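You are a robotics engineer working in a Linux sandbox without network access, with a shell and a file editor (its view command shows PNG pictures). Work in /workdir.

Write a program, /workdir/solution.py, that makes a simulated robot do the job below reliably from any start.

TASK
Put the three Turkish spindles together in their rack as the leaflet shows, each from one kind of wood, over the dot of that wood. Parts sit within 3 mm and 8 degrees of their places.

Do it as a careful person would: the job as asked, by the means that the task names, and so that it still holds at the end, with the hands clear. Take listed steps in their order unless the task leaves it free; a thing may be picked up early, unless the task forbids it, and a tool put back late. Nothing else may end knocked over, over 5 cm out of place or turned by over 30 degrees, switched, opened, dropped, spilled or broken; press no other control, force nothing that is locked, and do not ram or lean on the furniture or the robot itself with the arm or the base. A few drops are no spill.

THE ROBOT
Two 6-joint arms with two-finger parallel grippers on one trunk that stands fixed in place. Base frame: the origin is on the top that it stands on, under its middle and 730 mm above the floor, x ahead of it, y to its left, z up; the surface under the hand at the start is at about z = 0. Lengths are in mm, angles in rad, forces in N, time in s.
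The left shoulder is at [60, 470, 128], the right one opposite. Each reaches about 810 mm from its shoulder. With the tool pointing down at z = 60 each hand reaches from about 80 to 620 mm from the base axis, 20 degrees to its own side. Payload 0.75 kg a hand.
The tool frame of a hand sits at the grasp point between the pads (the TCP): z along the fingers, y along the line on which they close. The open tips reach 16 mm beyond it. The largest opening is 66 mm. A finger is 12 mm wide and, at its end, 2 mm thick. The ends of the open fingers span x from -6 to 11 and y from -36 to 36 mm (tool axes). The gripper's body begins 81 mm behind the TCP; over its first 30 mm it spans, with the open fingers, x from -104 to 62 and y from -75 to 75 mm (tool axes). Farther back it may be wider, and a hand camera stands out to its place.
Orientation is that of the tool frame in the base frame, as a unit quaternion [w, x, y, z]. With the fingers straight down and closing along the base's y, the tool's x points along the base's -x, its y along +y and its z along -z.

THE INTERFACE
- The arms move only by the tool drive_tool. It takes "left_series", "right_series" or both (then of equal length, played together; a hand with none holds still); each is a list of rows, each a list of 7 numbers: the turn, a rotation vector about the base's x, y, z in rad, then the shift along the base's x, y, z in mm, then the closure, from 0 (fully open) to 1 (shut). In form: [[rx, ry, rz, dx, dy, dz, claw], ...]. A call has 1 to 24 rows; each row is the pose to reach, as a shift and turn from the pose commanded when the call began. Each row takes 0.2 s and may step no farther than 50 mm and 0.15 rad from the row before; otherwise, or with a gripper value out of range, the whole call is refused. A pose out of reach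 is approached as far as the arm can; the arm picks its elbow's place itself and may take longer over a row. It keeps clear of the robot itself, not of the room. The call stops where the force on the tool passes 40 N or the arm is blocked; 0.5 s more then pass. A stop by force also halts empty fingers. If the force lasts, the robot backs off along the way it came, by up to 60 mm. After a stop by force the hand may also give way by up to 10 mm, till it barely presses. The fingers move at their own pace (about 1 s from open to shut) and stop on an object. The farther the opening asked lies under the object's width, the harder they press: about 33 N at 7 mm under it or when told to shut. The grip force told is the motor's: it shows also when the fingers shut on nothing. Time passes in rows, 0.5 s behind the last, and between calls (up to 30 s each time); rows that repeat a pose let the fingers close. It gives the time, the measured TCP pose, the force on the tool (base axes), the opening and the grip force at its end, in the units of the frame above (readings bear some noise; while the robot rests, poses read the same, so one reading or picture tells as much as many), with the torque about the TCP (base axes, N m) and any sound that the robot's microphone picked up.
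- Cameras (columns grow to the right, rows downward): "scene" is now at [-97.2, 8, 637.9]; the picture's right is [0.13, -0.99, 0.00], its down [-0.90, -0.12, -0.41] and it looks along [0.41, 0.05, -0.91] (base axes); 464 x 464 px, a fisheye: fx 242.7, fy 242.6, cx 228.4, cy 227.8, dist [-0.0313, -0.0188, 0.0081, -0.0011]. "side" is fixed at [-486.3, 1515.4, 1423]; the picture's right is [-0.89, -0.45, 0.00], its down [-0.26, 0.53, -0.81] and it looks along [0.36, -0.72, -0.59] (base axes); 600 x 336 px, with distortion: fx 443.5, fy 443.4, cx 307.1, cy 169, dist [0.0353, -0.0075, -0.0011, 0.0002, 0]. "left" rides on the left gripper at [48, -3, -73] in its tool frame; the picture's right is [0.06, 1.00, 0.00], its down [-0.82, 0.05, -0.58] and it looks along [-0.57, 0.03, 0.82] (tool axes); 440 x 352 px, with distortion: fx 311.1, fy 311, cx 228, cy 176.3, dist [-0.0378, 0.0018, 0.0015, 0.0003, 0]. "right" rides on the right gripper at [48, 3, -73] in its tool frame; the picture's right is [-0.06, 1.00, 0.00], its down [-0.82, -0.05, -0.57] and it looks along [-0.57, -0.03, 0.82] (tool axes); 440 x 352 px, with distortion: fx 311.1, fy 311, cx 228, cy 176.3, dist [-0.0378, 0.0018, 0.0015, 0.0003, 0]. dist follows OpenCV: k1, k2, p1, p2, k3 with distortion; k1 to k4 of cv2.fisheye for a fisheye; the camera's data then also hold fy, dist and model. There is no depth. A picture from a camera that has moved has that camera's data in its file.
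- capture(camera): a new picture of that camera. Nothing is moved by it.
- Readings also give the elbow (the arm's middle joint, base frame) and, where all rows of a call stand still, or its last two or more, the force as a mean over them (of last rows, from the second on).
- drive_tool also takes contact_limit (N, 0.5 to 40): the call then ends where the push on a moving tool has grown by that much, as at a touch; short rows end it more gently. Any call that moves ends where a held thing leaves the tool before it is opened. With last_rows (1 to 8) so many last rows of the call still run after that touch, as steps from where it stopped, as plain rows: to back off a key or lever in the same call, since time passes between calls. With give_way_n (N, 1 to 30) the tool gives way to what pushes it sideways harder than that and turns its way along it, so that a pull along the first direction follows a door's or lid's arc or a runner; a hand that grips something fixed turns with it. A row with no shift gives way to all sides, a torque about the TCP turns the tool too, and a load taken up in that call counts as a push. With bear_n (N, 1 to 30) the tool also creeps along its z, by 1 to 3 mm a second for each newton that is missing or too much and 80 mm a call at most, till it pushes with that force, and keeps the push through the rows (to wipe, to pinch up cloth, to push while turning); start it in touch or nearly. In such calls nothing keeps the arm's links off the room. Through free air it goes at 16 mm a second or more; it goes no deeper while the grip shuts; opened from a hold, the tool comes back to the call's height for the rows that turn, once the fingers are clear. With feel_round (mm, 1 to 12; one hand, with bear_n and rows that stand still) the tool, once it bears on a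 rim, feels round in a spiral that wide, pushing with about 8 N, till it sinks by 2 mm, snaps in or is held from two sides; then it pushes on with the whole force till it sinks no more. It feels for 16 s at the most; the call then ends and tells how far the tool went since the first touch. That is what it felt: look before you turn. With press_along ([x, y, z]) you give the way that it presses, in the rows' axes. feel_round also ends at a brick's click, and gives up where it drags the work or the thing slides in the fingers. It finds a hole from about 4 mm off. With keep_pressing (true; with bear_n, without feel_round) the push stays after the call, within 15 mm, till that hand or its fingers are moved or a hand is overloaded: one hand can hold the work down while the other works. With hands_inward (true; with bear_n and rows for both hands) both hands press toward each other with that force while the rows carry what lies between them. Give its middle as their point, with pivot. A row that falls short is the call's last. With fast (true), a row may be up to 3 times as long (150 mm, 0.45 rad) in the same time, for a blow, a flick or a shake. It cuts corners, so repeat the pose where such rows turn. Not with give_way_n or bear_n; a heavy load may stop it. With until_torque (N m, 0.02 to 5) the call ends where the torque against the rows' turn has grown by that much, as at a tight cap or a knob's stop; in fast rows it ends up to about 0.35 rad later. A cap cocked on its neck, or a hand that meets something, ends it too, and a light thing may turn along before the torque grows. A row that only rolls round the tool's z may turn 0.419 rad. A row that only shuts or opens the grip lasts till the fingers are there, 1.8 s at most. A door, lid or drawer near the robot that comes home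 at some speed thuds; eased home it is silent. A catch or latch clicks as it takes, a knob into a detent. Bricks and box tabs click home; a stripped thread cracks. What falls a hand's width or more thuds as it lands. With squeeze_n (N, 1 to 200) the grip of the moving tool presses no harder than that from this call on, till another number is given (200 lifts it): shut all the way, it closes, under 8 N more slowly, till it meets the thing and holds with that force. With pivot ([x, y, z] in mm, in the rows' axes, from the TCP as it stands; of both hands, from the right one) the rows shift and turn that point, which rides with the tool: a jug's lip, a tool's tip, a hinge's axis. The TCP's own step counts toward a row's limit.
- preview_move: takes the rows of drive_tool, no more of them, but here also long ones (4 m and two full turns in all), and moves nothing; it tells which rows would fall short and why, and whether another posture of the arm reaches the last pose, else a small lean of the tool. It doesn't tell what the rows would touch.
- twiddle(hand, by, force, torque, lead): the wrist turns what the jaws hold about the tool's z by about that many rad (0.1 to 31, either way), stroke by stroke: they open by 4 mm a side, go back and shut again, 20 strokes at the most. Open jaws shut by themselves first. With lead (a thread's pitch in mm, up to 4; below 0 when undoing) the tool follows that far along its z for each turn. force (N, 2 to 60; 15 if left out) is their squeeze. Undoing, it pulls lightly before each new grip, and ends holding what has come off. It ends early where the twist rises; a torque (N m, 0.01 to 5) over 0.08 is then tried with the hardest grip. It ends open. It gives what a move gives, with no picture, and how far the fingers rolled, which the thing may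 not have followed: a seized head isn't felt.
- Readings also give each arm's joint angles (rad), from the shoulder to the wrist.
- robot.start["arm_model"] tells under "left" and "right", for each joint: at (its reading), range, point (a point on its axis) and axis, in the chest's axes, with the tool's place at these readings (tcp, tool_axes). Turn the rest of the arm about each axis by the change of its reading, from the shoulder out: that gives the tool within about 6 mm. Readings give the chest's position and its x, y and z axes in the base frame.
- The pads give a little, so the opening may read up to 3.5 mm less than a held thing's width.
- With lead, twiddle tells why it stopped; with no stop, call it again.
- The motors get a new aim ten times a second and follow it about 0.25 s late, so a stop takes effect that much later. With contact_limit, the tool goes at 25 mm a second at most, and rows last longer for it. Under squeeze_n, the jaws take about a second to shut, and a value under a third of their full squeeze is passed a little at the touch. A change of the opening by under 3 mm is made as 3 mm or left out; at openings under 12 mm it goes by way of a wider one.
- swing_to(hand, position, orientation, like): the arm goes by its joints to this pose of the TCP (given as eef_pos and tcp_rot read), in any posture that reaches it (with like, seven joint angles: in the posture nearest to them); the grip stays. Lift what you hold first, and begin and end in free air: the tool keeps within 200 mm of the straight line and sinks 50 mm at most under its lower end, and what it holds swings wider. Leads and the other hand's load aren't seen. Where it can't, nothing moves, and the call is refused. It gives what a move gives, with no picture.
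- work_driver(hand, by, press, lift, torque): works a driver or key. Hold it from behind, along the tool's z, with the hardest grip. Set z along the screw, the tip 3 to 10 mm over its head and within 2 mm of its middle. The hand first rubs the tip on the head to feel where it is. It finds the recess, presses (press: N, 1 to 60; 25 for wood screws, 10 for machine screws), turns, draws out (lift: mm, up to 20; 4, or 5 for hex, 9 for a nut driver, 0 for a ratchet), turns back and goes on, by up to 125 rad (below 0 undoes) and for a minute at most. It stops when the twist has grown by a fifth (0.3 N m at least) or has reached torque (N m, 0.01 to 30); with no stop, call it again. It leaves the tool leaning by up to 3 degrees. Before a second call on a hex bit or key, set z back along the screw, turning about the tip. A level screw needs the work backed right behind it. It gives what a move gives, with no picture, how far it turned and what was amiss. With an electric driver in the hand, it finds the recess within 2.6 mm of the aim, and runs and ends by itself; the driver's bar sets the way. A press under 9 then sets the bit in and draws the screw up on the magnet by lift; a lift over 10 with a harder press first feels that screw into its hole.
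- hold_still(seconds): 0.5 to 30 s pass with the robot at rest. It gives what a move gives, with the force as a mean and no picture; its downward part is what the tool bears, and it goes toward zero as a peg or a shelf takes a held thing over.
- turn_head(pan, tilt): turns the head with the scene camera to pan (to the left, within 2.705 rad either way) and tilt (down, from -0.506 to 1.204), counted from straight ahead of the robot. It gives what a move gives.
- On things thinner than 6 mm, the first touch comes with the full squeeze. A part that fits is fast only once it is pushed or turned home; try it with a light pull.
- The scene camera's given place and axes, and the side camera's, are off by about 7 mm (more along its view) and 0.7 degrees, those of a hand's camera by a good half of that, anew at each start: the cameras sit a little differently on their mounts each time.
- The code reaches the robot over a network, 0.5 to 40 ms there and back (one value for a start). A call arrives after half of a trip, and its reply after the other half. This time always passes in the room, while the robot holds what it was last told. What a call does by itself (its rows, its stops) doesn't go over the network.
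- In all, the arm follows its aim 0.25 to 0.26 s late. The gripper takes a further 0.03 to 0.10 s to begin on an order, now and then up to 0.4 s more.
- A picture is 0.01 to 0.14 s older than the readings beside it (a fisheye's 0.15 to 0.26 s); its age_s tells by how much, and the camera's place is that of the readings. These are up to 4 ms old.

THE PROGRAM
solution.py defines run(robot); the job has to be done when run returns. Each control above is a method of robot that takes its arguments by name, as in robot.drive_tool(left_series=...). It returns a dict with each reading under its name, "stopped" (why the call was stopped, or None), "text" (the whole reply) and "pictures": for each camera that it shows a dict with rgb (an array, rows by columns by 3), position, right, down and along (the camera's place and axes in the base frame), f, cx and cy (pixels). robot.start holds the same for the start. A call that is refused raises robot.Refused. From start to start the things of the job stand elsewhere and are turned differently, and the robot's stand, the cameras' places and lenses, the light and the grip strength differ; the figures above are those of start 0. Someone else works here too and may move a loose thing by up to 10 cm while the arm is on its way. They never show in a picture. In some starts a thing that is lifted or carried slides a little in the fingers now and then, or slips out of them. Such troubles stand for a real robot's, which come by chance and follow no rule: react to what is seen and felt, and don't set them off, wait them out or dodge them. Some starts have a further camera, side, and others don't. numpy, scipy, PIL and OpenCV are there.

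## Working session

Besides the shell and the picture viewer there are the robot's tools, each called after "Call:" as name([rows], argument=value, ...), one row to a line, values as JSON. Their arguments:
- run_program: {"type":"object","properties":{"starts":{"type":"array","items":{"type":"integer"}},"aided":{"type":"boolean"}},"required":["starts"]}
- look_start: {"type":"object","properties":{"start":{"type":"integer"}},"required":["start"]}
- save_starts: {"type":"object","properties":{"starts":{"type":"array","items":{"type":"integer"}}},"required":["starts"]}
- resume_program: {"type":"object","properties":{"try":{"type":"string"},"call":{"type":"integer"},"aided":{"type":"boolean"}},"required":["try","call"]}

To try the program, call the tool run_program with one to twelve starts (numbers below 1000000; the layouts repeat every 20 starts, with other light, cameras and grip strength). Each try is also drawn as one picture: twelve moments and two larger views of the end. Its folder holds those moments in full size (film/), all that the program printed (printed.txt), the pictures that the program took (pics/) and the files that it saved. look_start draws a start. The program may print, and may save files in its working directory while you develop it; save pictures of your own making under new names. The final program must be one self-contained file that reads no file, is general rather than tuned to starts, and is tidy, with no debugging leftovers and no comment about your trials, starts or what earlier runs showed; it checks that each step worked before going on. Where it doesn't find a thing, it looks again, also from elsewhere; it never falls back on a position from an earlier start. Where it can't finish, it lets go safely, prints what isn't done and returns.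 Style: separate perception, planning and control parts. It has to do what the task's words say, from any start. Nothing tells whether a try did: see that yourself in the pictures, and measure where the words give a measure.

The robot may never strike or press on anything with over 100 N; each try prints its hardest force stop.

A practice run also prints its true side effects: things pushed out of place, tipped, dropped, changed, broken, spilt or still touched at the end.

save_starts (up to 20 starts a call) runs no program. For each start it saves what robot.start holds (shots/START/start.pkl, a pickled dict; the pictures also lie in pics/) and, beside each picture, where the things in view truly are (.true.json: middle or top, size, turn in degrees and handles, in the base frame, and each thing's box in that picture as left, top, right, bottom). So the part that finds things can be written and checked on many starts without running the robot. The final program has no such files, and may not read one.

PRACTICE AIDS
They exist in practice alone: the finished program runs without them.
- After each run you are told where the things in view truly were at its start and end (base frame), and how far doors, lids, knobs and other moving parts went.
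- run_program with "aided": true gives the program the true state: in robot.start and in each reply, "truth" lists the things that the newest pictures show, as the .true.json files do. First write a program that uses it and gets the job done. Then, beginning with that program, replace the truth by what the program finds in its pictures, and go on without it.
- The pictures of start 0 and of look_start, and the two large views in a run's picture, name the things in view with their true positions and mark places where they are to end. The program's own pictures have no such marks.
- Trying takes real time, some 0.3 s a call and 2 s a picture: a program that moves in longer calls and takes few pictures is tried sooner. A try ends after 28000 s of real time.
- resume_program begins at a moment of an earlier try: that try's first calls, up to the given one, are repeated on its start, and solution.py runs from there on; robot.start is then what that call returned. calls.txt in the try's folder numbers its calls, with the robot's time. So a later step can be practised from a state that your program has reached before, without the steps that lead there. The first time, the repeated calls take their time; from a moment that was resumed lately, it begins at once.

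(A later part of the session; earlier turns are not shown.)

View /tmp/a.png

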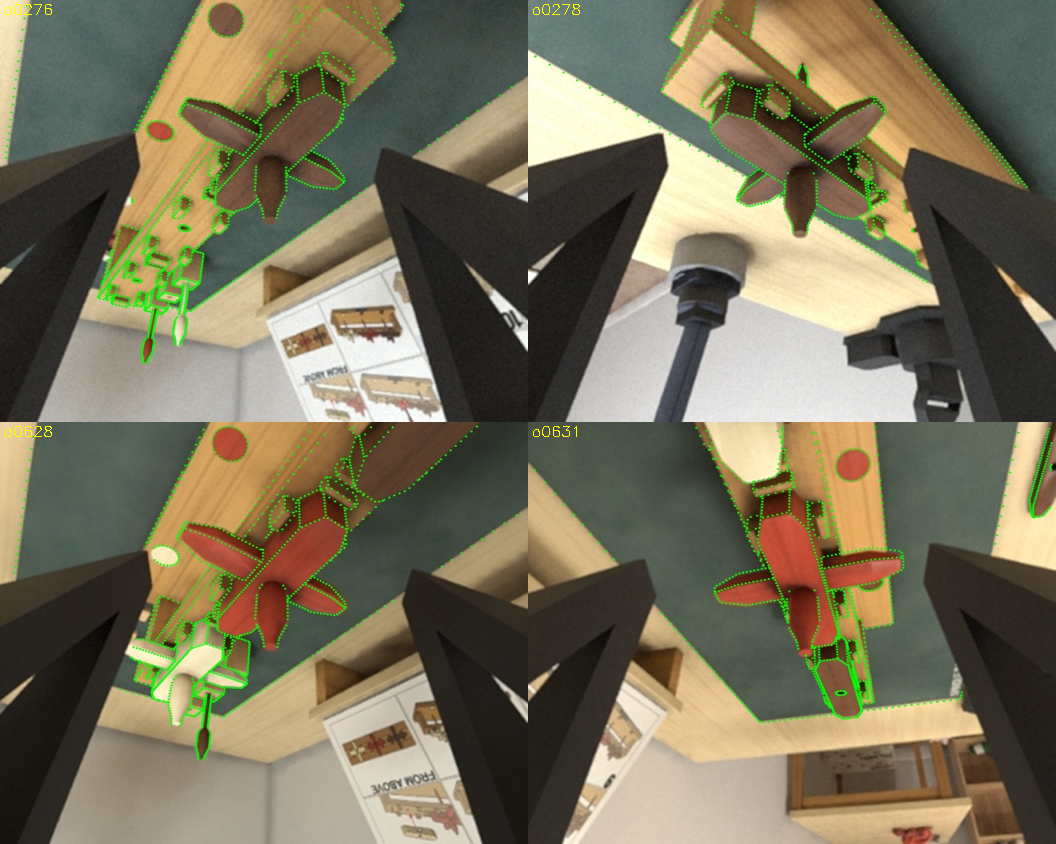

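```bash
cd /workdir/w && wc -l src/*.py && cat src/g_job.py
```

```text
  168 src/a_geometry.py
  255 src/b_shapes.py
  234 src/c_vision.py
  473 src/d_scene.py
  383 src/e_plan.py
  144 src/f_arm.py
  363 src/g_job.py
 2020 total


# =============================================================================
# The job
# =============================================================================

NOSES = {'thick arm': (0, 0, 0), 'thin arm': (48, 0, 0), 'shaft': (0, 0, SHAFT_TIP)}
STATIONS = {'thick arm': (8, 3, -1),
            'thin arm': (56, 51, 46, 40, 32, 22, 12, 5, 0),
            'shaft': (87, 82, 76, 70, 62, 54, 44, 32, 20, 10, 4, -1)}
NEAR_ENOUGH = {'thick arm': 1.6, 'thin arm': 0.8, 'shaft': 2.0}
HEAD_AIMS = ((0.0, 0.95), (0.25, 1.05), (-0.25, 0.85))
SECONDS_PER_SPINDLE = 800


class Job:
    def __init__(self, robot):
        self.robot = robot
        self.scene = Scene()
        self.planner = Planner(self.scene)
        self.arms = {side: Arm(robot, hand) for side, hand in self.scene.hands.items()}
        self.relayed = set()
        self.seconds_spent = Counter()

    # ----- moving about -----

    def travel(self, arm, posture):
        for other in self.arms.values():
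            if other is not arm:
                self.park(other)
        for q in self.planner.route(arm.hand, posture, arm.load):
            arm.swing(q)

    def park(self, arm):
        pose = shift(260, -440 * MIRROR[arm.side], 300) @ TOOL_DOWN
        posture = joint_solutions(arm.side, pose)[0]
        if abs(arm.q - posture).max() > 0.1:
            for q in self.planner.route(arm.hand, posture, arm.load):
                arm.swing(q)

    def view(self, points, distance, eyes, but=None, arms=None):
        """Takes a free hand to where its camera sees the points, and adds that place to the eyes."""
        for farther in (0, 50, 100):
            options = [(cost, arm, q) for arm in arms or self.arms.values() for cost, q in
                       self.planner.viewpoints(arm.hand, points, distance + farther, but, eyes)]
            if options:
                break
        else:
            return None
        _, arm, posture = min(options, key=lambda option: option[0])
        self.travel(arm, posture)
        if arm.hand.opening < FULL_OPENING - 3:
            arm.grip(FULL_OPENING)
        eyes.append(arm.hand.camera.pose()[:3, 3])
        return arm

    # ----- looking -----

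    def overview(self, pan, tilt):
        """A picture from the head, with both arms out of the way."""
        for arm in self.arms.values():
            self.park(arm)
        self.robot.turn_head(pan=pan, tilt=tilt)
        data = self.robot.capture(camera='scene')['pictures']['scene']
        axes = Rotation.from_matrix(np.c_[data['right'], data['down'], data['along']]).as_matrix()
        head = Node(self.scene.belief, None, frame(axes, data['position']), doubt(0.012, (6, 6, 10)))
        return Picture(data, head)

    def get_ready(self, pan, tilt):
        picture = self.overview(pan, tilt)
        for body in (self.scene.rack, self.scene.board, self.scene.stand):
            if not self.scene.search_furniture(picture, body):
                raise Trouble(f'the {body} is not to be seen')
        for arm in self.arms.values():
            self.get_to_know_hand(arm)

    def get_to_know_hand(self, arm):
        """Learns the camera's place from the fingers, then the arm's errors from the rack."""
        scene, eyes = self.scene, []
        for opening in (46, 26, FULL_OPENING):
            arm.grip(opening)
            scene.calibrate(arm.picture(masked=False), arm.hand)
        for y in (120, 0, 120, 40):
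            points = apply(scene.rack.pose(), [(0, -y * MIRROR[arm.side], PLATE_TOP + 1)])
            if self.view(points, 200, eyes, arms=[arm]):
                scene.observe(arm.picture(), scene.rack)

    def search(self, near=None):
        """Searches the table for the missing parts, from a point outward, then once more."""
        scene, eyes = self.scene, []
        board = scene.board.pose()
        patch = np.array([(x, y, 20) for x in (-60, 0, 60) for y in (-60, 0, 60)])
        rounds = [apply(board, [(x, y, 0) for x in xs for y in range(-far, far + 1, 150)])
                  for xs, far in (((-85, 85), 375), ((-190, 0, 160), 450), ((-130, 110), 375))]
        if near is None:
            near = apply(board, (0, 900, 0))
        else:
            rounds.insert(0, np.tile(near * (1, 1, 0), (2, 1)))
        for aims in rounds:
            for aim in sorted(aims, key=lambda aim: np.linalg.norm(aim - near)):
                arm = self.view(aim + patch, 310, eyes)
                if arm:
                    scene.search_parts(self.look(arm))
                if all(part.located for part in scene.parts):
                    return
        raise Trouble('a part is not to be seen')

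    def look(self, arm):
        """A picture from a hand, after which its load and the rack are known afresh."""
        scene, picture = self.scene, arm.picture()
        if arm.load:
            self.feel_load(arm)
            part = arm.load
            part.inspected = bool(
                scene.observe(picture, part, part.grip_doubt(1, 0.04), part.grip_doubt(6, 0.3)))
        rack = scene.rack
        scene.observe(picture, rack, rack.level_doubt(1.5, 0.006))
        return picture

    def feel_load(self, arm):
        part = arm.load
        if arm.hand.opening < arm.grasp.width - 5:
            self.let_go(arm)
            part.located = False
            raise Trouble(f'the {part} slipped from the fingers')

    def follow(self, part, picture):
        """Finds a part that is not held again near where it was."""
        scene = self.scene
        may_be_rolled = part.parent is scene.world and part.kind != 'shaft' and not part.inspected
        return scene.observe(picture, part, *part.rest_doubts(), least=0.6,
                             turns=[rot_x(math.pi / 2)] * may_be_rolled,
                             credit=0.8 if self.is_seated(part) else 0.98)

    def look_at_seat(self, arm):
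        """Looks at the held part and at what is in the rack of its spindle."""
        scene, picture = self.scene, self.look(arm)
        for other in scene.racked(arm.load.wood):
            if not scene.observe(picture, other) and scene.expected(picture, other) > 40:
                other.inspected = False

    def inspect(self, part):
        """Looks at a part closely from two sides; one that fails to show twice counts as lost."""
        eyes, results = [], []
        while results.count(True) < 2:
            arm = self.view(apply(part.pose(), part.shape.core), 190, eyes, but=part)
            if arm is None:
                break
            results.append(bool(self.follow(part, self.look(arm))))
            if results.count(False) == 2:
                part.located = False
                raise Trouble(f'the {part} is not where it was')
        part.inspected = True

    # ----- handling -----

    def come_to(self, arm, tool, posture):
        """Brings the tool to a pose near things, from free air above it."""
        hover, q = self.planner.hover(arm.hand, tool, posture, arm.load)
        self.travel(arm, q)
        arm.way_back = [hover]

    def withdraw(self, arm):
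        """Takes the hand out into free air along the way that was noted."""
        way, arm.way_back = arm.way_back, []
        if way:
            arm.glide(*way, pace=10, free=False)

    def retreat(self, arm, offset):
        """Moves by an offset and then up into free air."""
        clear = shift(*offset) @ arm.pose()
        arm.way_back = [clear, self.planner.hover(arm.hand, clear, arm.q, arm.load)[0]]
        self.withdraw(arm)

    def pick(self, part, pick):
        arm, grasp = self.arms[pick.side], pick.grasp
        part.turn(pick.reach.turn)
        planned = part.pose()

        def tool(off):
            return part.pose() @ shift(*grasp.way_off * off) @ grasp.tool

        arm.grip(grasp.opening)
        self.come_to(arm, tool(45), pick.reach.posture)
        for off, tolerance in ((45, 3.0), (20, 1.5), (0, 0.8)):
            arm.settle(tool(off), tolerance=tolerance)
            arm.way_back.insert(0, tool(max(off, 20)))
            if not self.follow(part, self.look(arm)) or misfit(part.kind, part.pose(), planned) > 12:
                part.inspected = False
                raise Trouble(f'the {part} has been moved')
        if gap(arm.pose(), tool(0))[0] > 1.5:
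            arm.settle(tool(0), tolerance=0.8)
        way_out = self.planner.way_out(part)
        arm.grip(0)
        if abs(arm.hand.opening + 1.5 - grasp.width) > 3.5:
            arm.grip(grasp.opening)
            part.inspected = False
            raise Trouble(f'the grip on the {part} failed')
        self.scene.take_in_hand(arm.hand, part, grasp.across)
        arm.load, arm.grasp, arm.tries = part, grasp, 0 if pick.relay else 3
        self.look(arm)
        self.retreat(arm, way_out)
        self.look(arm)

    def let_go(self, arm):
        """Opens the fingers and leaves the part where it is."""
        part, arm.load = arm.load, None
        opening = arm.grasp.as_held(part).opening
        part.put(self.scene.world, part.pose(), doubt(0.05, 3))
        part.inspected = False
        arm.grip(opening)

    def put_down(self, arm):
        """Lays the held part on a free place of the table."""
        part = arm.load
        goal, rest, posture = self.planner.drop_off(arm.hand, part, arm.grasp.as_held(part))

        def tool(height):
            return shift(z=height) @ goal @ inverse(part.local)

        self.come_to(arm, tool(30), posture)
        self.look(arm)
        arm.settle(tool(6), tolerance=1.5)
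        arm.glide(tool(-1.5), pace=3, free=False)
        self.relayed.add(part)
        self.let_go(arm)
        part.put(self.scene.world, rest, part.level_doubt(6 if arm.grasp.rolled else 2, 0.04, 1.5, 0.008))
        self.retreat(arm, goal[:3, :3] @ arm.grasp.way_off * 30)

    def put_in(self, arm):
        """Lines the held part up before its seat, slides it home and lets go."""
        part, planner = arm.load, self.planner
        arm.tries -= 1
        reach = planner.seat_reach(arm.hand, part, arm.grasp.as_held(part))
        if reach is None:
            arm.tries = 0
            return
        distance = planner.way_in(part)[1]

        def tool(before):
            direction = planner.way_in(part)[0]
            return shift(*-direction * before) @ planner.seat_pose(part) @ reach.turn @ inverse(part.local)

        self.come_to(arm, tool(distance + 6), reach.posture)
        held = part.local
        for before, tolerance in ((distance + 6, 1.5), (distance, 0.6), (distance, 0.6)):
            self.look_at_seat(arm)
            if misfit(part.kind, part.local, held) > 4 or not part.inspected:
                raise Trouble(f'the {part} has slid in the fingers')
            if self.next_part() is not part:
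                raise Trouble(f'the {self.next_part()} is out of its seat')
            nose = apply(part.local, NOSES[part.kind])
            if np.linalg.norm(apply(arm.pose(), nose) - apply(tool(before), nose)) > tolerance:
                arm.settle(tool(before), nose, tolerance)
        arm.way_back.insert(0, tool(distance))
        for before in STATIONS[part.kind]:
            self.press(arm, tool(before), planner.way_in(part)[0])
        lead = 0.0
        for radius in (0.8, 1.5, 2.2):
            self.look_at_seat(arm)
            direction = planner.way_in(part)[0]
            short = direction @ (planner.seat_pose(part) - part.pose())[:3, 3]
            if abs(short) < NEAR_ENOUGH[part.kind] or misfit(part.kind, part.local, held) > 9:
                break
            lead = np.clip(lead + 0.6 * short, -3, 3)
            home = tool(STATIONS[part.kind][-1] - lead)
            arm.glide(*circle(home, direction, radius * (part.kind != 'thin arm')), home, pace=3, free=False)
        way_off = part.pose()[:3, :3] @ arm.grasp.way_off
        self.let_go(arm)
        self.scene.assume_seated(part)
        self.retreat(arm, way_off * 30)

    def press(self, arm, tool, direction):
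        """Moves a short way in touch; where the part catches, it is worked round in small circles."""
        for radius in (0, 0.8, 1.5, 2.2):
            arm.glide(*circle(tool, direction, radius), tool, pace=3, free=False)
            self.feel_load(arm)
            if direction @ (tool[:3, 3] - arm.pose()[:3, 3]) < 2.5:
                return
        raise Trouble(f'the {arm.load} does not go in')

    # ----- the order of work -----

    def is_seated(self, part):
        return (part.parent is self.scene.rack
                and misfit(part.kind, part.pose(), self.planner.seat_pose(part)) < 2.4)

    def next_of(self, wood):
        """The part to deal with next in one spindle; the last one put in vouches for the others."""
        parts, racked = self.scene.spindle(wood), self.scene.racked(wood)
        if racked and not (racked[-1].inspected and self.is_seated(racked[-1])):
            return racked[-1]
        return next(iter(parts[parts.index(racked[-1]) + 1:] if racked else parts), None)

    def next_part(self):
        woods = (wood for wood in WOODS if self.seconds_spent[wood] < SECONDS_PER_SPINDLE)
        return next(filter(None, map(self.next_of, woods)), None)

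    def advance(self, part):
        """Takes the next step toward having a part in its seat."""
        arm = next((arm for arm in self.arms.values() if arm.load), None)
        if arm and arm.load is part and arm.tries > 0:
            self.put_in(arm)
        elif arm:
            self.put_down(arm)
        elif not part.located:
            self.search(None if part.parent is None else part.pose()[:3, 3])
        elif not part.inspected:
            self.inspect(part)
        else:
            self.pick(part, self.planner.pick(part, part in self.relayed))

    def attempt(self, step, *arguments):
        """Takes a step and tells whether it worked; after a trouble, both hands get into free air."""
        def works(action, *values):
            try:
                action(*values)
            except (Trouble, self.robot.Refused) as trouble:
                print(f'Note: {trouble}.')
                return False
            return True

        if works(step, *arguments):
            return True
        for arm in self.arms.values():
            if arm.load:
                works(self.feel_load, arm)
            works(self.withdraw, arm)
        return False

    def clock(self):
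        return max(arm.time for arm in self.arms.values())

    def assemble(self):
        while part := self.next_part():
            wood, began = part.wood, self.clock()
            self.attempt(self.advance, part)
            self.seconds_spent[wood] += max(self.clock() - began, 10)

    def check_again(self):
        """Looks whether the work on one spindle has left the others as they were."""
        for part in self.scene.parts:
            part.inspected = False
        self.assemble()

    def finish(self):
        """Lays down what is still held, clears the hands and tells what is not done."""
        for arm in self.arms.values():
            for _ in range(3):
                if arm.load:
                    self.attempt(self.put_down, arm)
            self.attempt(self.park, arm)
        for wood in WOODS:
            if part := self.next_of(wood):
                print(f'Not done: the {wood} spindle, from its {part.kind} on.')


def run(robot):
    job = Job(robot)
    if any(job.attempt(job.get_ready, *aim) for aim in HEAD_AIMS):
        job.assemble()
        job.check_again()
    job.finish()
```

```bash
cd /workdir/w && cat src/a_geometry.py src/b_shapes.py
```

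```text
"""Assembles three Turkish spindles in their rack.

Lengths are in mm and angles in rad. A pose is a 4 x 4 matrix; a twist is a
rotation vector followed by a shift. The file has these parts: geometry, models,
perception, planning, control and the job itself.
"""
import itertools
import math
from collections import Counter
from dataclasses import dataclass, replace
from functools import cached_property

import cv2
import numpy as np
from scipy.spatial.transform import Rotation


class Trouble(Exception):
    """A step did not go as planned; the job looks again and retries."""


# =============================================================================
# Geometry
# =============================================================================

def frame(rotation=None, position=None):
    pose = np.eye(4)
    if rotation is not None:
        pose[:3, :3] = rotation
    if position is not None:
        pose[:3, 3] = position
    return pose


def shift(x=0.0, y=0.0, z=0.0):
    return frame(position=(x, y, z))


def rot_x(angle):
    c, s = math.cos(angle), math.sin(angle)
    return frame([[1, 0, 0], [0, c, -s], [0, s, c]])


def rot_y(angle):
    c, s = math.cos(angle), math.sin(angle)
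    return frame([[c, 0, s], [0, 1, 0], [-s, 0, c]])


def rot_z(angle):
    c, s = math.cos(angle), math.sin(angle)
    return frame([[c, -s, 0], [s, c, 0], [0, 0, 1]])


def inverse(pose):
    return frame(pose[:3, :3].T, -pose[:3, :3].T @ pose[:3, 3])


def apply(pose, points):
    return np.asarray(points, float) @ pose[:3, :3].T + pose[:3, 3]


def twist(vector):
    return frame(cv2.Rodrigues(np.array(vector[:3], float))[0], vector[3:])


def untwist(pose):
    return np.r_[Rotation.from_matrix(pose[:3, :3]).as_rotvec(), pose[:3, 3]]


def adjoint(pose):
    """Carries twists from the pose's own frame into its parent's."""
    x, y, z = pose[:3, 3]
    out = np.zeros((6, 6))
    out[:3, :3] = out[3:, 3:] = pose[:3, :3]
    out[3:, :3] = np.array([[0, -z, y], [z, 0, -x], [-y, x, 0]]) @ pose[:3, :3]
    return out


def unit(vectors):
    return vectors / np.linalg.norm(vectors, axis=-1, keepdims=True)


def gap(a, b):
    """The distance and the angle between two poses."""
    difference = untwist(inverse(a) @ b)
    return np.linalg.norm(difference[3:]), np.linalg.norm(difference[:3])


def blend(a, b, share):
    return a @ twist(untwist(inverse(a) @ b) * share)


def heading(pose):
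    return math.atan2(pose[1, 0], pose[0, 0])


def level(pose):
    """The pose with its tilt taken out."""
    return shift(*pose[:3, 3]) @ rot_z(heading(pose))


# =============================================================================
# Models: the arm
# =============================================================================

MIRROR = {'left': -1, 'right': 1}
UPPER_ARM, ELBOW_BEND, FOREARM, HAND = 305.94, 0.1974, 300.0, 199.7
JOINT_LOW = np.array([-3.054, -1.815, 0.035, -3.054, -1.832, -3.054])
JOINT_HIGH = np.array([3.054, 1.221, 3.106, 3.054, 2.199, 3.054])
FULL_OPENING = 66.0
TOOL_DOWN = rot_y(math.pi)
FINGERTIP = np.array([3.5, 0.0, 16.0])


def shoulder(side):
    return np.array([60.0, -470.0 * MIRROR[side], 128.0])


def link_poses(side, q):
    """The frames behind each of the six joints; the last one is the tool's."""
    sign = MIRROR[side]
    waist = shift(*shoulder(side)) @ rot_z(sign * q[0])
    upper = waist @ rot_y(q[1] + ELBOW_BEND)
    elbow = upper @ shift(z=UPPER_ARM) @ rot_y(q[2] - ELBOW_BEND)
    wrist = elbow @ shift(z=FOREARM) @ rot_z(sign * q[3])
    hand = wrist @ rot_y(q[4])
    return waist, upper, elbow, wrist, hand, hand @ rot_z(sign * q[5]) @ shift(z=HAND)


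def tool_pose(side, q):
    return link_poses(side, q)[-1]


def tool_jacobian(side, q):
    """The tool's twist, in its own frame, for a turn of each joint."""
    links = link_poses(side, q)
    back, sign = inverse(links[-1]), MIRROR[side]
    axes = ((2, sign), (1, 1), (1, 1), (2, sign), (1, 1), (2, sign))
    return np.array([adjoint(back @ link)[:, axis] * way
                     for link, (axis, way) in zip(links, axes)]).T


def joint_solutions(side, pose):
    """The elbow-up postures for a tool pose: none, or one for each wrist flip."""
    sign = MIRROR[side]
    wrist = pose[:3, 3] - pose[:3, 2] * HAND - shoulder(side)
    span = np.linalg.norm(wrist)
    if not 60 < span < UPPER_ARM + FOREARM - 0.5:
        return []
    waist = math.atan2(wrist[1], wrist[0])
    bend = math.acos((span ** 2 - UPPER_ARM ** 2 - FOREARM ** 2) / (2 * UPPER_ARM * FOREARM))
    lean = (math.atan2(math.hypot(wrist[0], wrist[1]), wrist[2])
            - math.acos((UPPER_ARM ** 2 + span ** 2 - FOREARM ** 2) / (2 * UPPER_ARM * span)))
    m = (rot_z(waist) @ rot_y(lean + bend)).T @ pose
    return [np.array([sign * waist, lean - ELBOW_BEND, bend + ELBOW_BEND,
                      sign * math.atan2(flip * m[1, 2], flip * m[0, 2]),
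                      flip * math.acos(min(1.0, max(-1.0, m[2, 2]))),
                      sign * math.atan2(flip * m[2, 1], -flip * m[2, 0])]) for flip in (1, -1)]


def camera_mount(side):
    """The drawing's place of a hand camera in its tool frame."""
    sign = MIRROR[side]
    along = unit(np.array([-0.574, -0.034 * sign, 0.818]))
    right = np.array([-0.059 * sign, 0.998, 0.0])
    right = unit(right - along * (right @ along))
    return frame(np.c_[right, np.cross(along, right), along], (47.5, 2.5 * sign, -72.5))


# =============================================================================
# Models: the things
# =============================================================================

class Shape:
    """Convex solids, with samples of the edges that a picture shows of them.

    An edge sample holds a point, the edge's direction, the normals of the two
    faces beside it and the length of edge that it stands for.
    """

    def __init__(self):
        self.solids = []
        self.corners = np.zeros((0, 3))
        self.samples = np.zeros((0, 13))
        self.profile = np.zeros((0, 4))
        self.core = np.zeros((0, 3))
        self.radius = 0.0

    def line(self, start, end, normal_a, normal_b, step):
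        start, end = np.array(start, float), np.array(end, float)
        length = np.linalg.norm(end - start)
        count = max(1, round(length / step))
        points = start + (np.arange(count)[:, None] + 0.5) / count * (end - start)
        rest = np.r_[(end - start) / length, normal_a, normal_b, length / count]
        self.samples = np.vstack([self.samples, np.c_[points, np.tile(rest, (count, 1))]])

    def outline(self, corners, normal, step):
        for i, corner in enumerate(corners):
            self.line(corner, corners[i - 1], normal, normal, step)

    def ring(self, centre, radius, facing, count=16):
        angles = np.arange(count) * 2 * np.pi / count
        out = np.c_[np.cos(angles), np.sin(angles), np.zeros(count)]
        rest = np.tile([0, 0, facing, 0, 0, facing, 4 * np.pi * radius / count], (count, 1))
        self.samples = np.vstack(
            [self.samples, np.c_[np.array(centre) + radius * out, np.cross([0, 0, 1], out), rest]])

    def loft(self, sections, step=None):
        """Adds the convex solid through these polygons and, with a step, its creases."""
        sections = np.array(sections, float)
        following = np.roll(sections, -1, 1)
        centre = sections.mean((0, 1))

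        def outward(normals, points):
            return unit(normals) * np.sign(((points - centre) * normals).sum(-1, keepdims=True))

        sides = outward(np.cross(following[1:] - sections[:-1], sections[1:] - following[:-1]),
                        sections[:-1])
        caps = outward(np.cross(sections, following).sum(1)[[0, -1]], sections[[0, -1], 0])
        normals = np.vstack([sides.reshape(-1, 3), caps])
        points = np.vstack([sections[:-1].reshape(-1, 3), sections[[0, -1], 0]])
        self.solids.append((normals, (normals * points).sum(1)))
        self.corners = np.vstack([self.corners, sections.reshape(-1, 3)])
        self.radius = max(self.radius, np.linalg.norm(sections, axis=2).max())
        if step is None:
            return
        rows, count = sections.shape[:2]
        bands = [np.tile(caps[0], (count, 1)), *sides, np.tile(caps[1], (count, 1))]
        for i, j in itertools.product(range(rows), range(count)):
            if bands[i][j] @ bands[i + 1][j] < 0.9:
                self.line(sections[i, j], following[i, j], bands[i][j], bands[i + 1][j], step)
            if i < rows - 1 and sides[i, j] @ sides[i, j - 1] < 0.95:
                self.line(sections[i, j], sections[i + 1, j], sides[i, j], sides[i, j - 1], step)

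    def box(self, x, y, z, step=None):
        self.loft([[(x[0], y[0], h), (x[1], y[0], h), (x[1], y[1], h), (x[0], y[1], h)]
                   for h in z], step)

    def lathe(self, points):
        """Adds a convex solid turned about z, from its (z, radius) points."""
        angles = np.arange(12) * np.pi / 6
        self.loft([np.c_[r * np.cos(angles), r * np.sin(angles), np.full(12, z)]
                   for z, r in points])
        for (z0, r0), (z1, r1) in zip(points, points[1:]):
            count = round((z1 - z0) / 2)
            shares = (np.arange(count) + 0.5) / count
            rest = np.tile([(r1 - r0) / (z1 - z0), (z1 - z0) / count], (count, 1))
            self.profile = np.vstack(
                [self.profile, np.c_[z0 + shares * (z1 - z0), r0 + shares * (r1 - r0), rest]])

    def edges(self, eye):
        """The edge samples that face an eye, with the outline of turned solids."""
        rays = unit(eye - self.samples[:, :3])
        facing = np.maximum((rays * self.samples[:, 6:9]).sum(1),
                            (rays * self.samples[:, 9:12]).sum(1))
        found = [self.samples[facing > 0.04]]
        if len(self.profile):
            z, radius, slope, length = self.profile.T
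            cosine = (radius + slope * (eye[2] - z)) / max(math.hypot(eye[0], eye[1]), 1e-6)
            for sign in (1, -1):
                angle = math.atan2(eye[1], eye[0]) + sign * np.arccos(cosine.clip(-1, 1))
                out = np.c_[np.cos(angle), np.sin(angle), np.zeros(len(z))]
                along = unit(np.c_[out[:, :2] * slope[:, None], np.ones(len(z))])
                rows = np.c_[out[:, :2] * radius[:, None], z, along, out, out, length]
                found.append(rows[abs(cosine) < 0.95])
        return np.vstack(found)

    @cached_property
    def planes(self):
        """The normals and offsets of all faces, in one row for each solid."""
        most = max(len(offsets) for _, offsets in self.solids)
        return (np.array([np.resize(normals, (most, 3)) for normals, _ in self.solids]),
                np.array([np.resize(offsets, most) for _, offsets in self.solids]))

    def hides(self, eye, points):
        """Which points the solids hide from an eye."""
        normals, offsets = self.planes
        rate = normals @ (points - eye).T
        room = (offsets - 0.25 - normals @ eye)[..., None]
        crossing = room / np.where(abs(rate) < 1e-9, 1e-9, rate)
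        entering = rate <= -1e-9
        return (np.where(entering, crossing, 0).max(1).clip(0, None)
                < np.where(entering, 1, crossing).min(1).clip(None, 1)).any(0)

    def distance(self, points):
        """A lower bound of each point's distance from the solids."""
        normals, offsets = self.planes
        return (normals @ points.T - offsets[..., None]).max(1).min(0)


BOARD_TOP = 9.0
PLATE_TOP = 106.0
CRADLES = (112.0, 0.0, -112.0)
DOT_X, DOT_Z = -34.0, 24.3
THICK_HALF = (48.0, 11.0, 10.0)
THIN_HALF = (48.0, 8.0, 4.0)
SHAFT_TIP, SHAFT_SHOULDER, KNOB_MIDDLE, KNOB_RADIUS = -63.0, 27.0, 40.0, 7.5


def rack_shape():
    """The rack about the middle of its foot, long in y, with the dots toward -x."""
    shape = Shape()
    shape.box((-50, 50), (-180, 180), (8, DOT_Z), 6)
    shape.box((-20, 20), (-180, 180), (90, PLATE_TOP), 4)
    for k in (1, -1):
        shape.box((-20, 20), (k * 162.3, k * 178), (DOT_Z, 90), 5)
    side_guide = ((11.4, 0), (17.4, 0), (17.4, 11), (11.4, 8.8))
    end_guide = ((48.55, 0), (53.5, 0), (53.5, 8), (48.55, 5.7))
    for y in CRADLES:
        shape.ring((0, y, PLATE_TOP), 4, 1)
        shape.ring((DOT_X, y, DOT_Z), 11, 1, 24)
        for k in (1, -1):
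            for j in (1, -1):
                shape.loft([[(k * a, y + j * b, PLATE_TOP + h) for a, h in side_guide]
                            for b in (24, 36)], 3)
            shape.loft([[(b, y + k * a, PLATE_TOP + h) for a, h in end_guide] for b in (-8, 8)], 3)
    return shape


def bar_core():
    return np.array([(k * x, 0, 0) for k in (1, -1) for x in range(20, 40, 3)], float)


def thick_shape():
    """The thick arm: long in x, its slot along y and its hole along z."""
    length, width, height = THICK_HALF
    shape = Shape()
    plan = [(length, 5.8), (37.6, width), (-37.6, width), (-length, 5.8)]
    plan += [(-x, -y) for x, y in plan]
    shape.loft([[(x, y, z) for x, y in plan] for z in (-height, height)], 2)
    for k in (1, -1):
        shape.ring((0, 0, k * height), 3.65, k)
        shape.outline([(a * 8.45, k * width, b * 4.35)
                       for a, b in ((1, 1), (1, -1), (-1, -1), (-1, 1))], (0, k, 0), 2)
    shape.core = bar_core()
    return shape


def thin_shape():
    """The thin arm: long in x, its hole along z."""
    length, width, height = THIN_HALF
    shape = Shape()
    stations = ((-length, 4, 2.1), (-34, width, height), (34, width, height), (length, 4, 2.1))
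    shape.loft([[(x, w, h), (x, -w, h), (x, -w, -h), (x, w, -h)] for x, w, h in stations], 2)
    for k in (1, -1):
        shape.ring((0, 0, k * height), 3.8, k)
    shape.core = bar_core()
    return shape


def shaft_shape():
    """The shaft: along z, with the knob on top."""
    shape = Shape()
    shape.lathe([(SHAFT_TIP, 1), (-53, 3.25), (SHAFT_SHOULDER, 3.25)])
    shape.lathe([(SHAFT_SHOULDER, 5.2), (32, KNOB_RADIUS), (48.2, KNOB_RADIUS), (57.6, 3.65)])
    shape.lathe([(57.6, 3.65), (63, 2.8)])
    shape.core = np.array([(0, 0, z) for z in range(-10, 54, 4)], float)
    return shape


def block_shape():
    """The block that a shaft stands in, about the middle of its foot."""
    shape = Shape()
    shape.box((-14, 14), (-14, 14), (0, 45), 3)
    return shape


def board_shape():
    shape = Shape()
    shape.box((-165, 165), (-440, 440), (0, BOARD_TOP))
    shape.outline([(a * 165, b * 440, BOARD_TOP)
                   for a, b in ((1, 1), (1, -1), (-1, -1), (-1, 1))], (0, 0, 1), 10)
    return shape


def stand_shape():
    """The leaflet on its stand, about the point on the table under its lower edge."""
    shape = Shape()
    sheet = [(0, 210, 82), (0, -210, 82), (130, -210, 346), (130, 210, 346)]
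    shape.outline(sheet, unit(np.array([-264.0, 0, 130])), 10)
    shape.loft([[(x, y, z) for x, z in ((0, 81), (130, 345), (195, 81))] for y in (-210, 210)])
    shape.box((-12, 205), (-225, 225), (66, 80), 12)
    for k in (1, -1):
        shape.box((-7, 200), (k * 204, k * 222), (0, 66), 12)
    return shape


def trunk_shape():
    """The head's mast and the feet of both arms."""
    shape = Shape()
    shape.box((-48, 48), (-48, 48), (0, 15))
    shape.box((-100, 28), (-28, 28), (0, 650))
    for k in (1, -1):
        shape.box((-45, 160), (k * 372, k * 568), (0, 22))
        shape.box((5, 115), (k * 415, k * 525), (0, 165))
    return shape


def finger_shape(opening):
    """The edges of both fingers that their hand's camera sees."""
    shape = Shape()
    for k in (1, -1):
        front, outer, back, heel, base = (
            (x, k * (y + opening / 2), z) for x, y, z in
            ((8.4, 0, 16), (8.4, 2.1, 16), (-1.45, -0.05, 16),
             (-24.15, 6.25, -45), (20.3, 28.7, -45)))
        for start, end in ((front, back), (back, heel), (outer, base)):
            shape.line(start, end, (0.5, 0, -0.8), (1, 0, 0), 1.5)
    return shape


def finger_silhouettes(opening):
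    """For each finger, a polygon that covers it in its hand's pictures."""
    corners = np.array([(-31.6, 8.3, -65), (-1.45, 0, 16), (8.4, 0, 16), (8.4, 2.1, 16),
                        (17.3, 22, -29.5), (17.3, 90, -29.5), (-31.6, 140, -65)])
    polygon = np.vstack([np.linspace(a, b, 10) for a, b in zip(corners, np.roll(corners, -1, 0))])
    return [(polygon + (0, opening / 2, 0)) * (1, k, 1) for k in (1, -1)]


SHAPES = {'rack': rack_shape(), 'board': board_shape(), 'stand': stand_shape(),
          'trunk': trunk_shape(), 'block': block_shape(), 'thick arm': thick_shape(),
          'thin arm': thin_shape(), 'shaft': shaft_shape()}
```

```bash
cd /workdir/w && cat src/c_vision.py
```

```text
# =============================================================================
# Perception: fitting a shape to the edges in one picture
# =============================================================================

EDGE_DIRECTIONS = 12
CELL = 60


class Picture:
    """One picture with its lens, its edge maps and a mask of what not to trust."""

    def __init__(self, data, camera):
        self.camera = camera
        self.rgb = data['rgb']
        self.height, self.width = self.rgb.shape[:2]
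        self.focal = np.array([data['f'], data.get('fy', data['f'])])
        self.centre = np.array([data['cx'], data['cy']])
        self.distortion = np.array(data['dist'], float)
        self.fisheye = data.get('model') == 'fisheye'
        opponent = np.float32([[0.35, 0.9, 0.3], [0.45, -0.9, 0.3], [0.2, 0, -0.6]])
        self.colours = cv2.GaussianBlur(self.rgb.astype(np.float32) @ opponent, (0, 0), 0.7)
        self.brightness = cv2.GaussianBlur(self.colours[..., 0], (0, 0), 3) + 25
        self.mask = np.zeros((self.height, self.width), np.uint8)
        self._distances = None

    def project(self, points):
        """The pixels of points given in the camera's frame."""
        xy = points[..., :2] / np.maximum(points[..., 2:], 1e-3)
        r2, k = (xy * xy).sum(-1, keepdims=True), self.distortion
        if self.fisheye:
            radius = np.sqrt(r2) + 1e-9
            angle = np.arctan(radius)
            a2 = angle * angle
            xy = xy * angle * (1 + a2 * (k[0] + a2 * (k[1] + a2 * (k[2] + a2 * k[3])))) / radius
        else:
            r2, tangential = np.minimum(r2, 2), k[[3, 2]]
            xy = (xy * (1 + r2 * (k[0] + r2 * (k[1] + r2 * k[4])))
                  + 2 * xy * (xy @ tangential)[..., None] + r2 * tangential)
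        return xy * self.focal + self.centre

    def shows(self, points):
        """Which points of the camera's frame fall on the unmasked picture."""
        pixels = self.project(points)
        inside = ((points[:, 2] > 15) & (pixels > 3).all(1)
                  & (pixels < (self.width - 4, self.height - 4)).all(1))
        column, row = np.where(inside[:, None], pixels, 0).round().astype(int).T
        return inside & (self.mask[row, column] == 0)

    def mask_out(self, polygons):
        self.mask[:] = 0
        for polygon in polygons:
            cv2.fillPoly(self.mask, [np.int32(self.project(polygon).round())], 1)
        self.mask = cv2.dilate(self.mask, cv2.getStructuringElement(cv2.MORPH_ELLIPSE, (7, 7)))
        self._distances = None

    def tones_at(self, points):
        """The redness, yellowness and brightness, as logarithms, at points of the camera's frame."""
        column, row = self.project(points).round().astype(int).T
        red, green, blue = np.log(self.rgb[row, column] + 4.0).T
        return np.c_[red - green, green - blue, (red + green) / 2]

    def edges_near(self, pixels, normals, reach):
        """The offsets and strengths of the edges along each pixel's normal."""
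        def probe(image, offsets, aside=0.0, mode=cv2.INTER_LINEAR):
            tangents = np.c_[-normals[:, 1], normals[:, 0]]
            places = (pixels + aside * tangents)[:, None] + offsets[..., None] * normals[:, None]
            return cv2.remap(image, places.astype(np.float32), None, mode,
                             borderMode=cv2.BORDER_REPLICATE)

        steps = np.arange(-reach - 1.5, reach + 1.6, 0.5)
        profile = sum(probe(self.colours, steps, aside) for aside in (-1.3, 0, 1.3)) / 3
        slope = np.linalg.norm(profile[:, 4:] - profile[:, :-4], axis=2) / 2
        slope = slope / probe(self.brightness, np.zeros(1))
        before, here, after = slope[:, :-2], slope[:, 1:-1], slope[:, 2:]
        peak = (here > before) & (here >= after) & (here > 0.012)
        curvature = np.minimum(before - 2 * here + after, -1e-6)
        offsets = steps[3:-3] + 0.25 * (before - after) / curvature * peak
        peak &= probe(self.mask, offsets, mode=cv2.INTER_NEAREST) == 0
        return offsets, np.where(peak, here ** 2 / (here ** 2 + 0.035 ** 2), 0)

    def edge_distances(self):
        """For each edge direction, every pixel's distance from such an edge."""
        if self._distances is None:
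            smooth = cv2.GaussianBlur(self.colours, (0, 0), 0.8)
            gx, gy = (cv2.Sobel(smooth, cv2.CV_32F, i, 1 - i) / 8 for i in (1, 0))
            xx, yy, xy = (gx * gx).sum(2), (gy * gy).sum(2), (gx * gy).sum(2)
            angle = 0.5 * np.arctan2(2 * xy, xx - yy)
            strength = 1000 * np.sqrt(xx + yy) / self.brightness
            edges = cv2.Canny(np.int16(strength * np.cos(angle)),
                              np.int16(strength * np.sin(angle)), 18, 35, L2gradient=True)
            edges = (edges > 0) & (self.mask == 0)
            aligned = (edges & (abs(np.cos(angle - k * np.pi / EDGE_DIRECTIONS)) > 0.965)
                       for k in range(EDGE_DIRECTIONS))
            self._distances = np.stack(
                [cv2.distanceTransform(np.uint8(~a), cv2.DIST_L2, 3) for a in aligned])
        return self._distances


def in_sight(picture, points, occluders):
    """Which points the picture shows; occluders are (shape, pose in the camera) pairs."""
    seen = picture.shows(points)
    rays = unit(points)
    for shape, pose in occluders:
        near = seen & (pose[:3, 3] @ pose[:3, 3] - (rays @ pose[:3, 3]) ** 2 < shape.radius ** 2)
        if near.any():
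            back = inverse(pose)
            seen[near] = ~shape.hides(back[:3, 3], apply(back, points[near]))
    return seen


class Outline:
    """The edge samples that a picture should show of a shape at a pose in the camera."""

    def __init__(self, picture, shape, pose, occluders):
        self.picture = picture
        edges = shape.edges(inverse(pose)[:3, 3])
        edges = edges[in_sight(picture, apply(pose, edges[:, :3]), [*occluders, (shape, pose)])]
        points = apply(pose, edges[:, :3])
        self.pixels = picture.project(points)
        flow = np.stack([(picture.project(points + 0.1 * pose[:3, k]) - self.pixels) * 10
                         for k in range(3)], 2)
        tangents = np.einsum('nij,nj->ni', flow, edges[:, 3:6])
        scale = np.linalg.norm(tangents, axis=1) + 1e-9
        self.normals = np.c_[-tangents[:, 1], tangents[:, 0]] / scale[:, None]
        self.weights = np.minimum(scale * edges[:, 12] / 5, 1)
        self.jacobian = np.concatenate([np.cross(edges[:, None, :3], flow), flow], 2)

    def agreement(self, twists, blur, count):
        """For each small twist of the shape, the share of its edges that meet picture edges."""
        total = np.cumsum(self.weights)
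        some = np.searchsorted(total, (np.arange(count) + 0.5) / count * total[-1])
        angles = np.arctan2(self.normals[some, 1], self.normals[some, 0])
        directions = np.round(angles / np.pi * EDGE_DIRECTIONS).astype(int) % EDGE_DIRECTIONS
        moves = (twists @ self.jacobian[some].reshape(-1, 6).T).reshape(len(twists), -1, 2)
        column, row = np.moveaxis((self.pixels[some] + moves + 0.5).astype(int), 2, 0)
        picture = self.picture
        c, r = column.clip(0, picture.width - 1), row.clip(0, picture.height - 1)
        match = np.exp(-0.5 * (picture.edge_distances()[directions, r, c] / blur) ** 2)
        match[(c != column) | (r != row) | (picture.mask[r, c] > 0)] = 0.2
        return match.mean(1)


@dataclass
class Fit:
    """A shape's best pose in a camera, reached from a guess by the twist spread @ step."""
    pose: np.ndarray
    spread: np.ndarray
    step: np.ndarray
    information: np.ndarray
    score: float
    support: float
    amount: float

    @property
    def evidence(self):
        """The score, less the price of the freedom that it was reached with."""
        return self.score - 0.5 * np.linalg.slogdet(np.eye(6) + self.information)[1]


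def refine(picture, shape, guess, spread, occluders, step, blurs):
    """Pulls the outline onto the nearest edges, with a unit normal prior on step."""
    for blur in blurs:
        outline = Outline(picture, shape, guess @ twist(spread @ step), occluders)
        if len(outline.pixels) < 4:
            return None
        offsets, strengths = picture.edges_near(outline.pixels, outline.normals,
                                                math.ceil(2.5 * blur + 1))
        slopes = np.einsum('ni,nij->nj', outline.normals, outline.jacobian) @ spread
        change = np.zeros(6)
        for _ in range(4):
            pull = strengths * np.exp(-0.5 * ((offsets - (slopes @ change)[:, None]) / blur) ** 2)
            total = pull.sum(1)
            weights = outline.weights * total / (total + 0.15)
            targets = (pull * offsets).sum(1) / (total + 1e-9)
            information = slopes.T @ (slopes * weights[:, None]) / blur ** 2
            change = np.linalg.solve(np.eye(6) + information,
                                     slopes.T @ (weights * targets) / blur ** 2 - step)
        step = step + change
    amount = outline.weights.sum()
    score = outline.weights @ (np.log1p(total / 0.15) - 0.6) - 0.5 * step @ step
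    return Fit(guess @ twist(spread @ step), spread, step, information, score,
               weights.sum() / amount, amount)


def match(picture, shape, guess, spread, occluders, trials=3000):
    """The best fit among the poses guess @ twist(spread @ step), or None if out of sight."""
    outline = Outline(picture, shape, guess, occluders)
    if len(outline.pixels) < 4:
        return None
    flow = (outline.jacobian @ spread).reshape(-1, 6)
    variances, axes = np.linalg.eigh(flow.T @ flow / len(outline.pixels))
    pixels_per_step = np.sqrt(np.maximum(variances, 1e-9))
    starts = [np.zeros(6)]
    if pixels_per_step.max() > 1.5:
        random = np.random.default_rng(0)
        steps = random.normal(size=(trials, 6)) * 1.1
        for blur, keep in ((5, 50), (3.5, 25), (2.5, 10), (2, 3)):
            scores = (outline.weights.sum() * outline.agreement(steps @ spread.T, blur, 120)
                      - 0.5 * (steps ** 2).sum(1))
            places, best = steps @ axes * pixels_per_step, []
            for _ in range(keep):
                best.append(scores.argmax())
                scores[np.linalg.norm(places - places[best[-1]], axis=1) < 1.2 * blur] = -np.inf
            best = steps[best]
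            around = np.repeat(best, trials // 3 // keep, 0)
            scatter = random.normal(size=around.shape) * np.minimum(0.7 * blur / pixels_per_step, 0.5)
            steps = np.vstack([best, around + scatter @ axes.T])
        starts += list(best)
    fits = [refine(picture, shape, guess, spread, occluders, start, (2.5, 1.7, 1.2))
            for start in starts]
    best = max(filter(None, fits), key=lambda fit: fit.score, default=None)
    return best and refine(picture, shape, guess, spread, occluders, best.step, (1.2, 0.9, 0.7, 0.7))


def sweep(picture, shape, guesses, occluders, keep):
    """Slides the shape level about each guess, a pose in the world; returns the best poses."""
    along = np.linspace(-CELL / 2, CELL / 2, 17)
    slides = np.array([(x, y, 0) for x in along for y in along])
    to_camera, found = inverse(picture.camera.pose()), []
    for guess in guesses:
        outline = Outline(picture, shape, to_camera @ guess, occluders)
        amount = outline.weights.sum()
        if amount < 12:
            continue
        twists = np.c_[np.zeros_like(slides), slides @ guess[:3, :3]]
        scores = outline.agreement(twists, 2.5, 48) * amount / (amount + 12)
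        found.append((scores.max(), shift(*slides[scores.argmax()]) @ guess))
    best = []
    for _, pose in sorted(found, key=lambda item: -item[0]):
        if len(best) < keep and all(gap(pose, other)[0] > 20 for other in best):
            best.append(pose)
    return best
```

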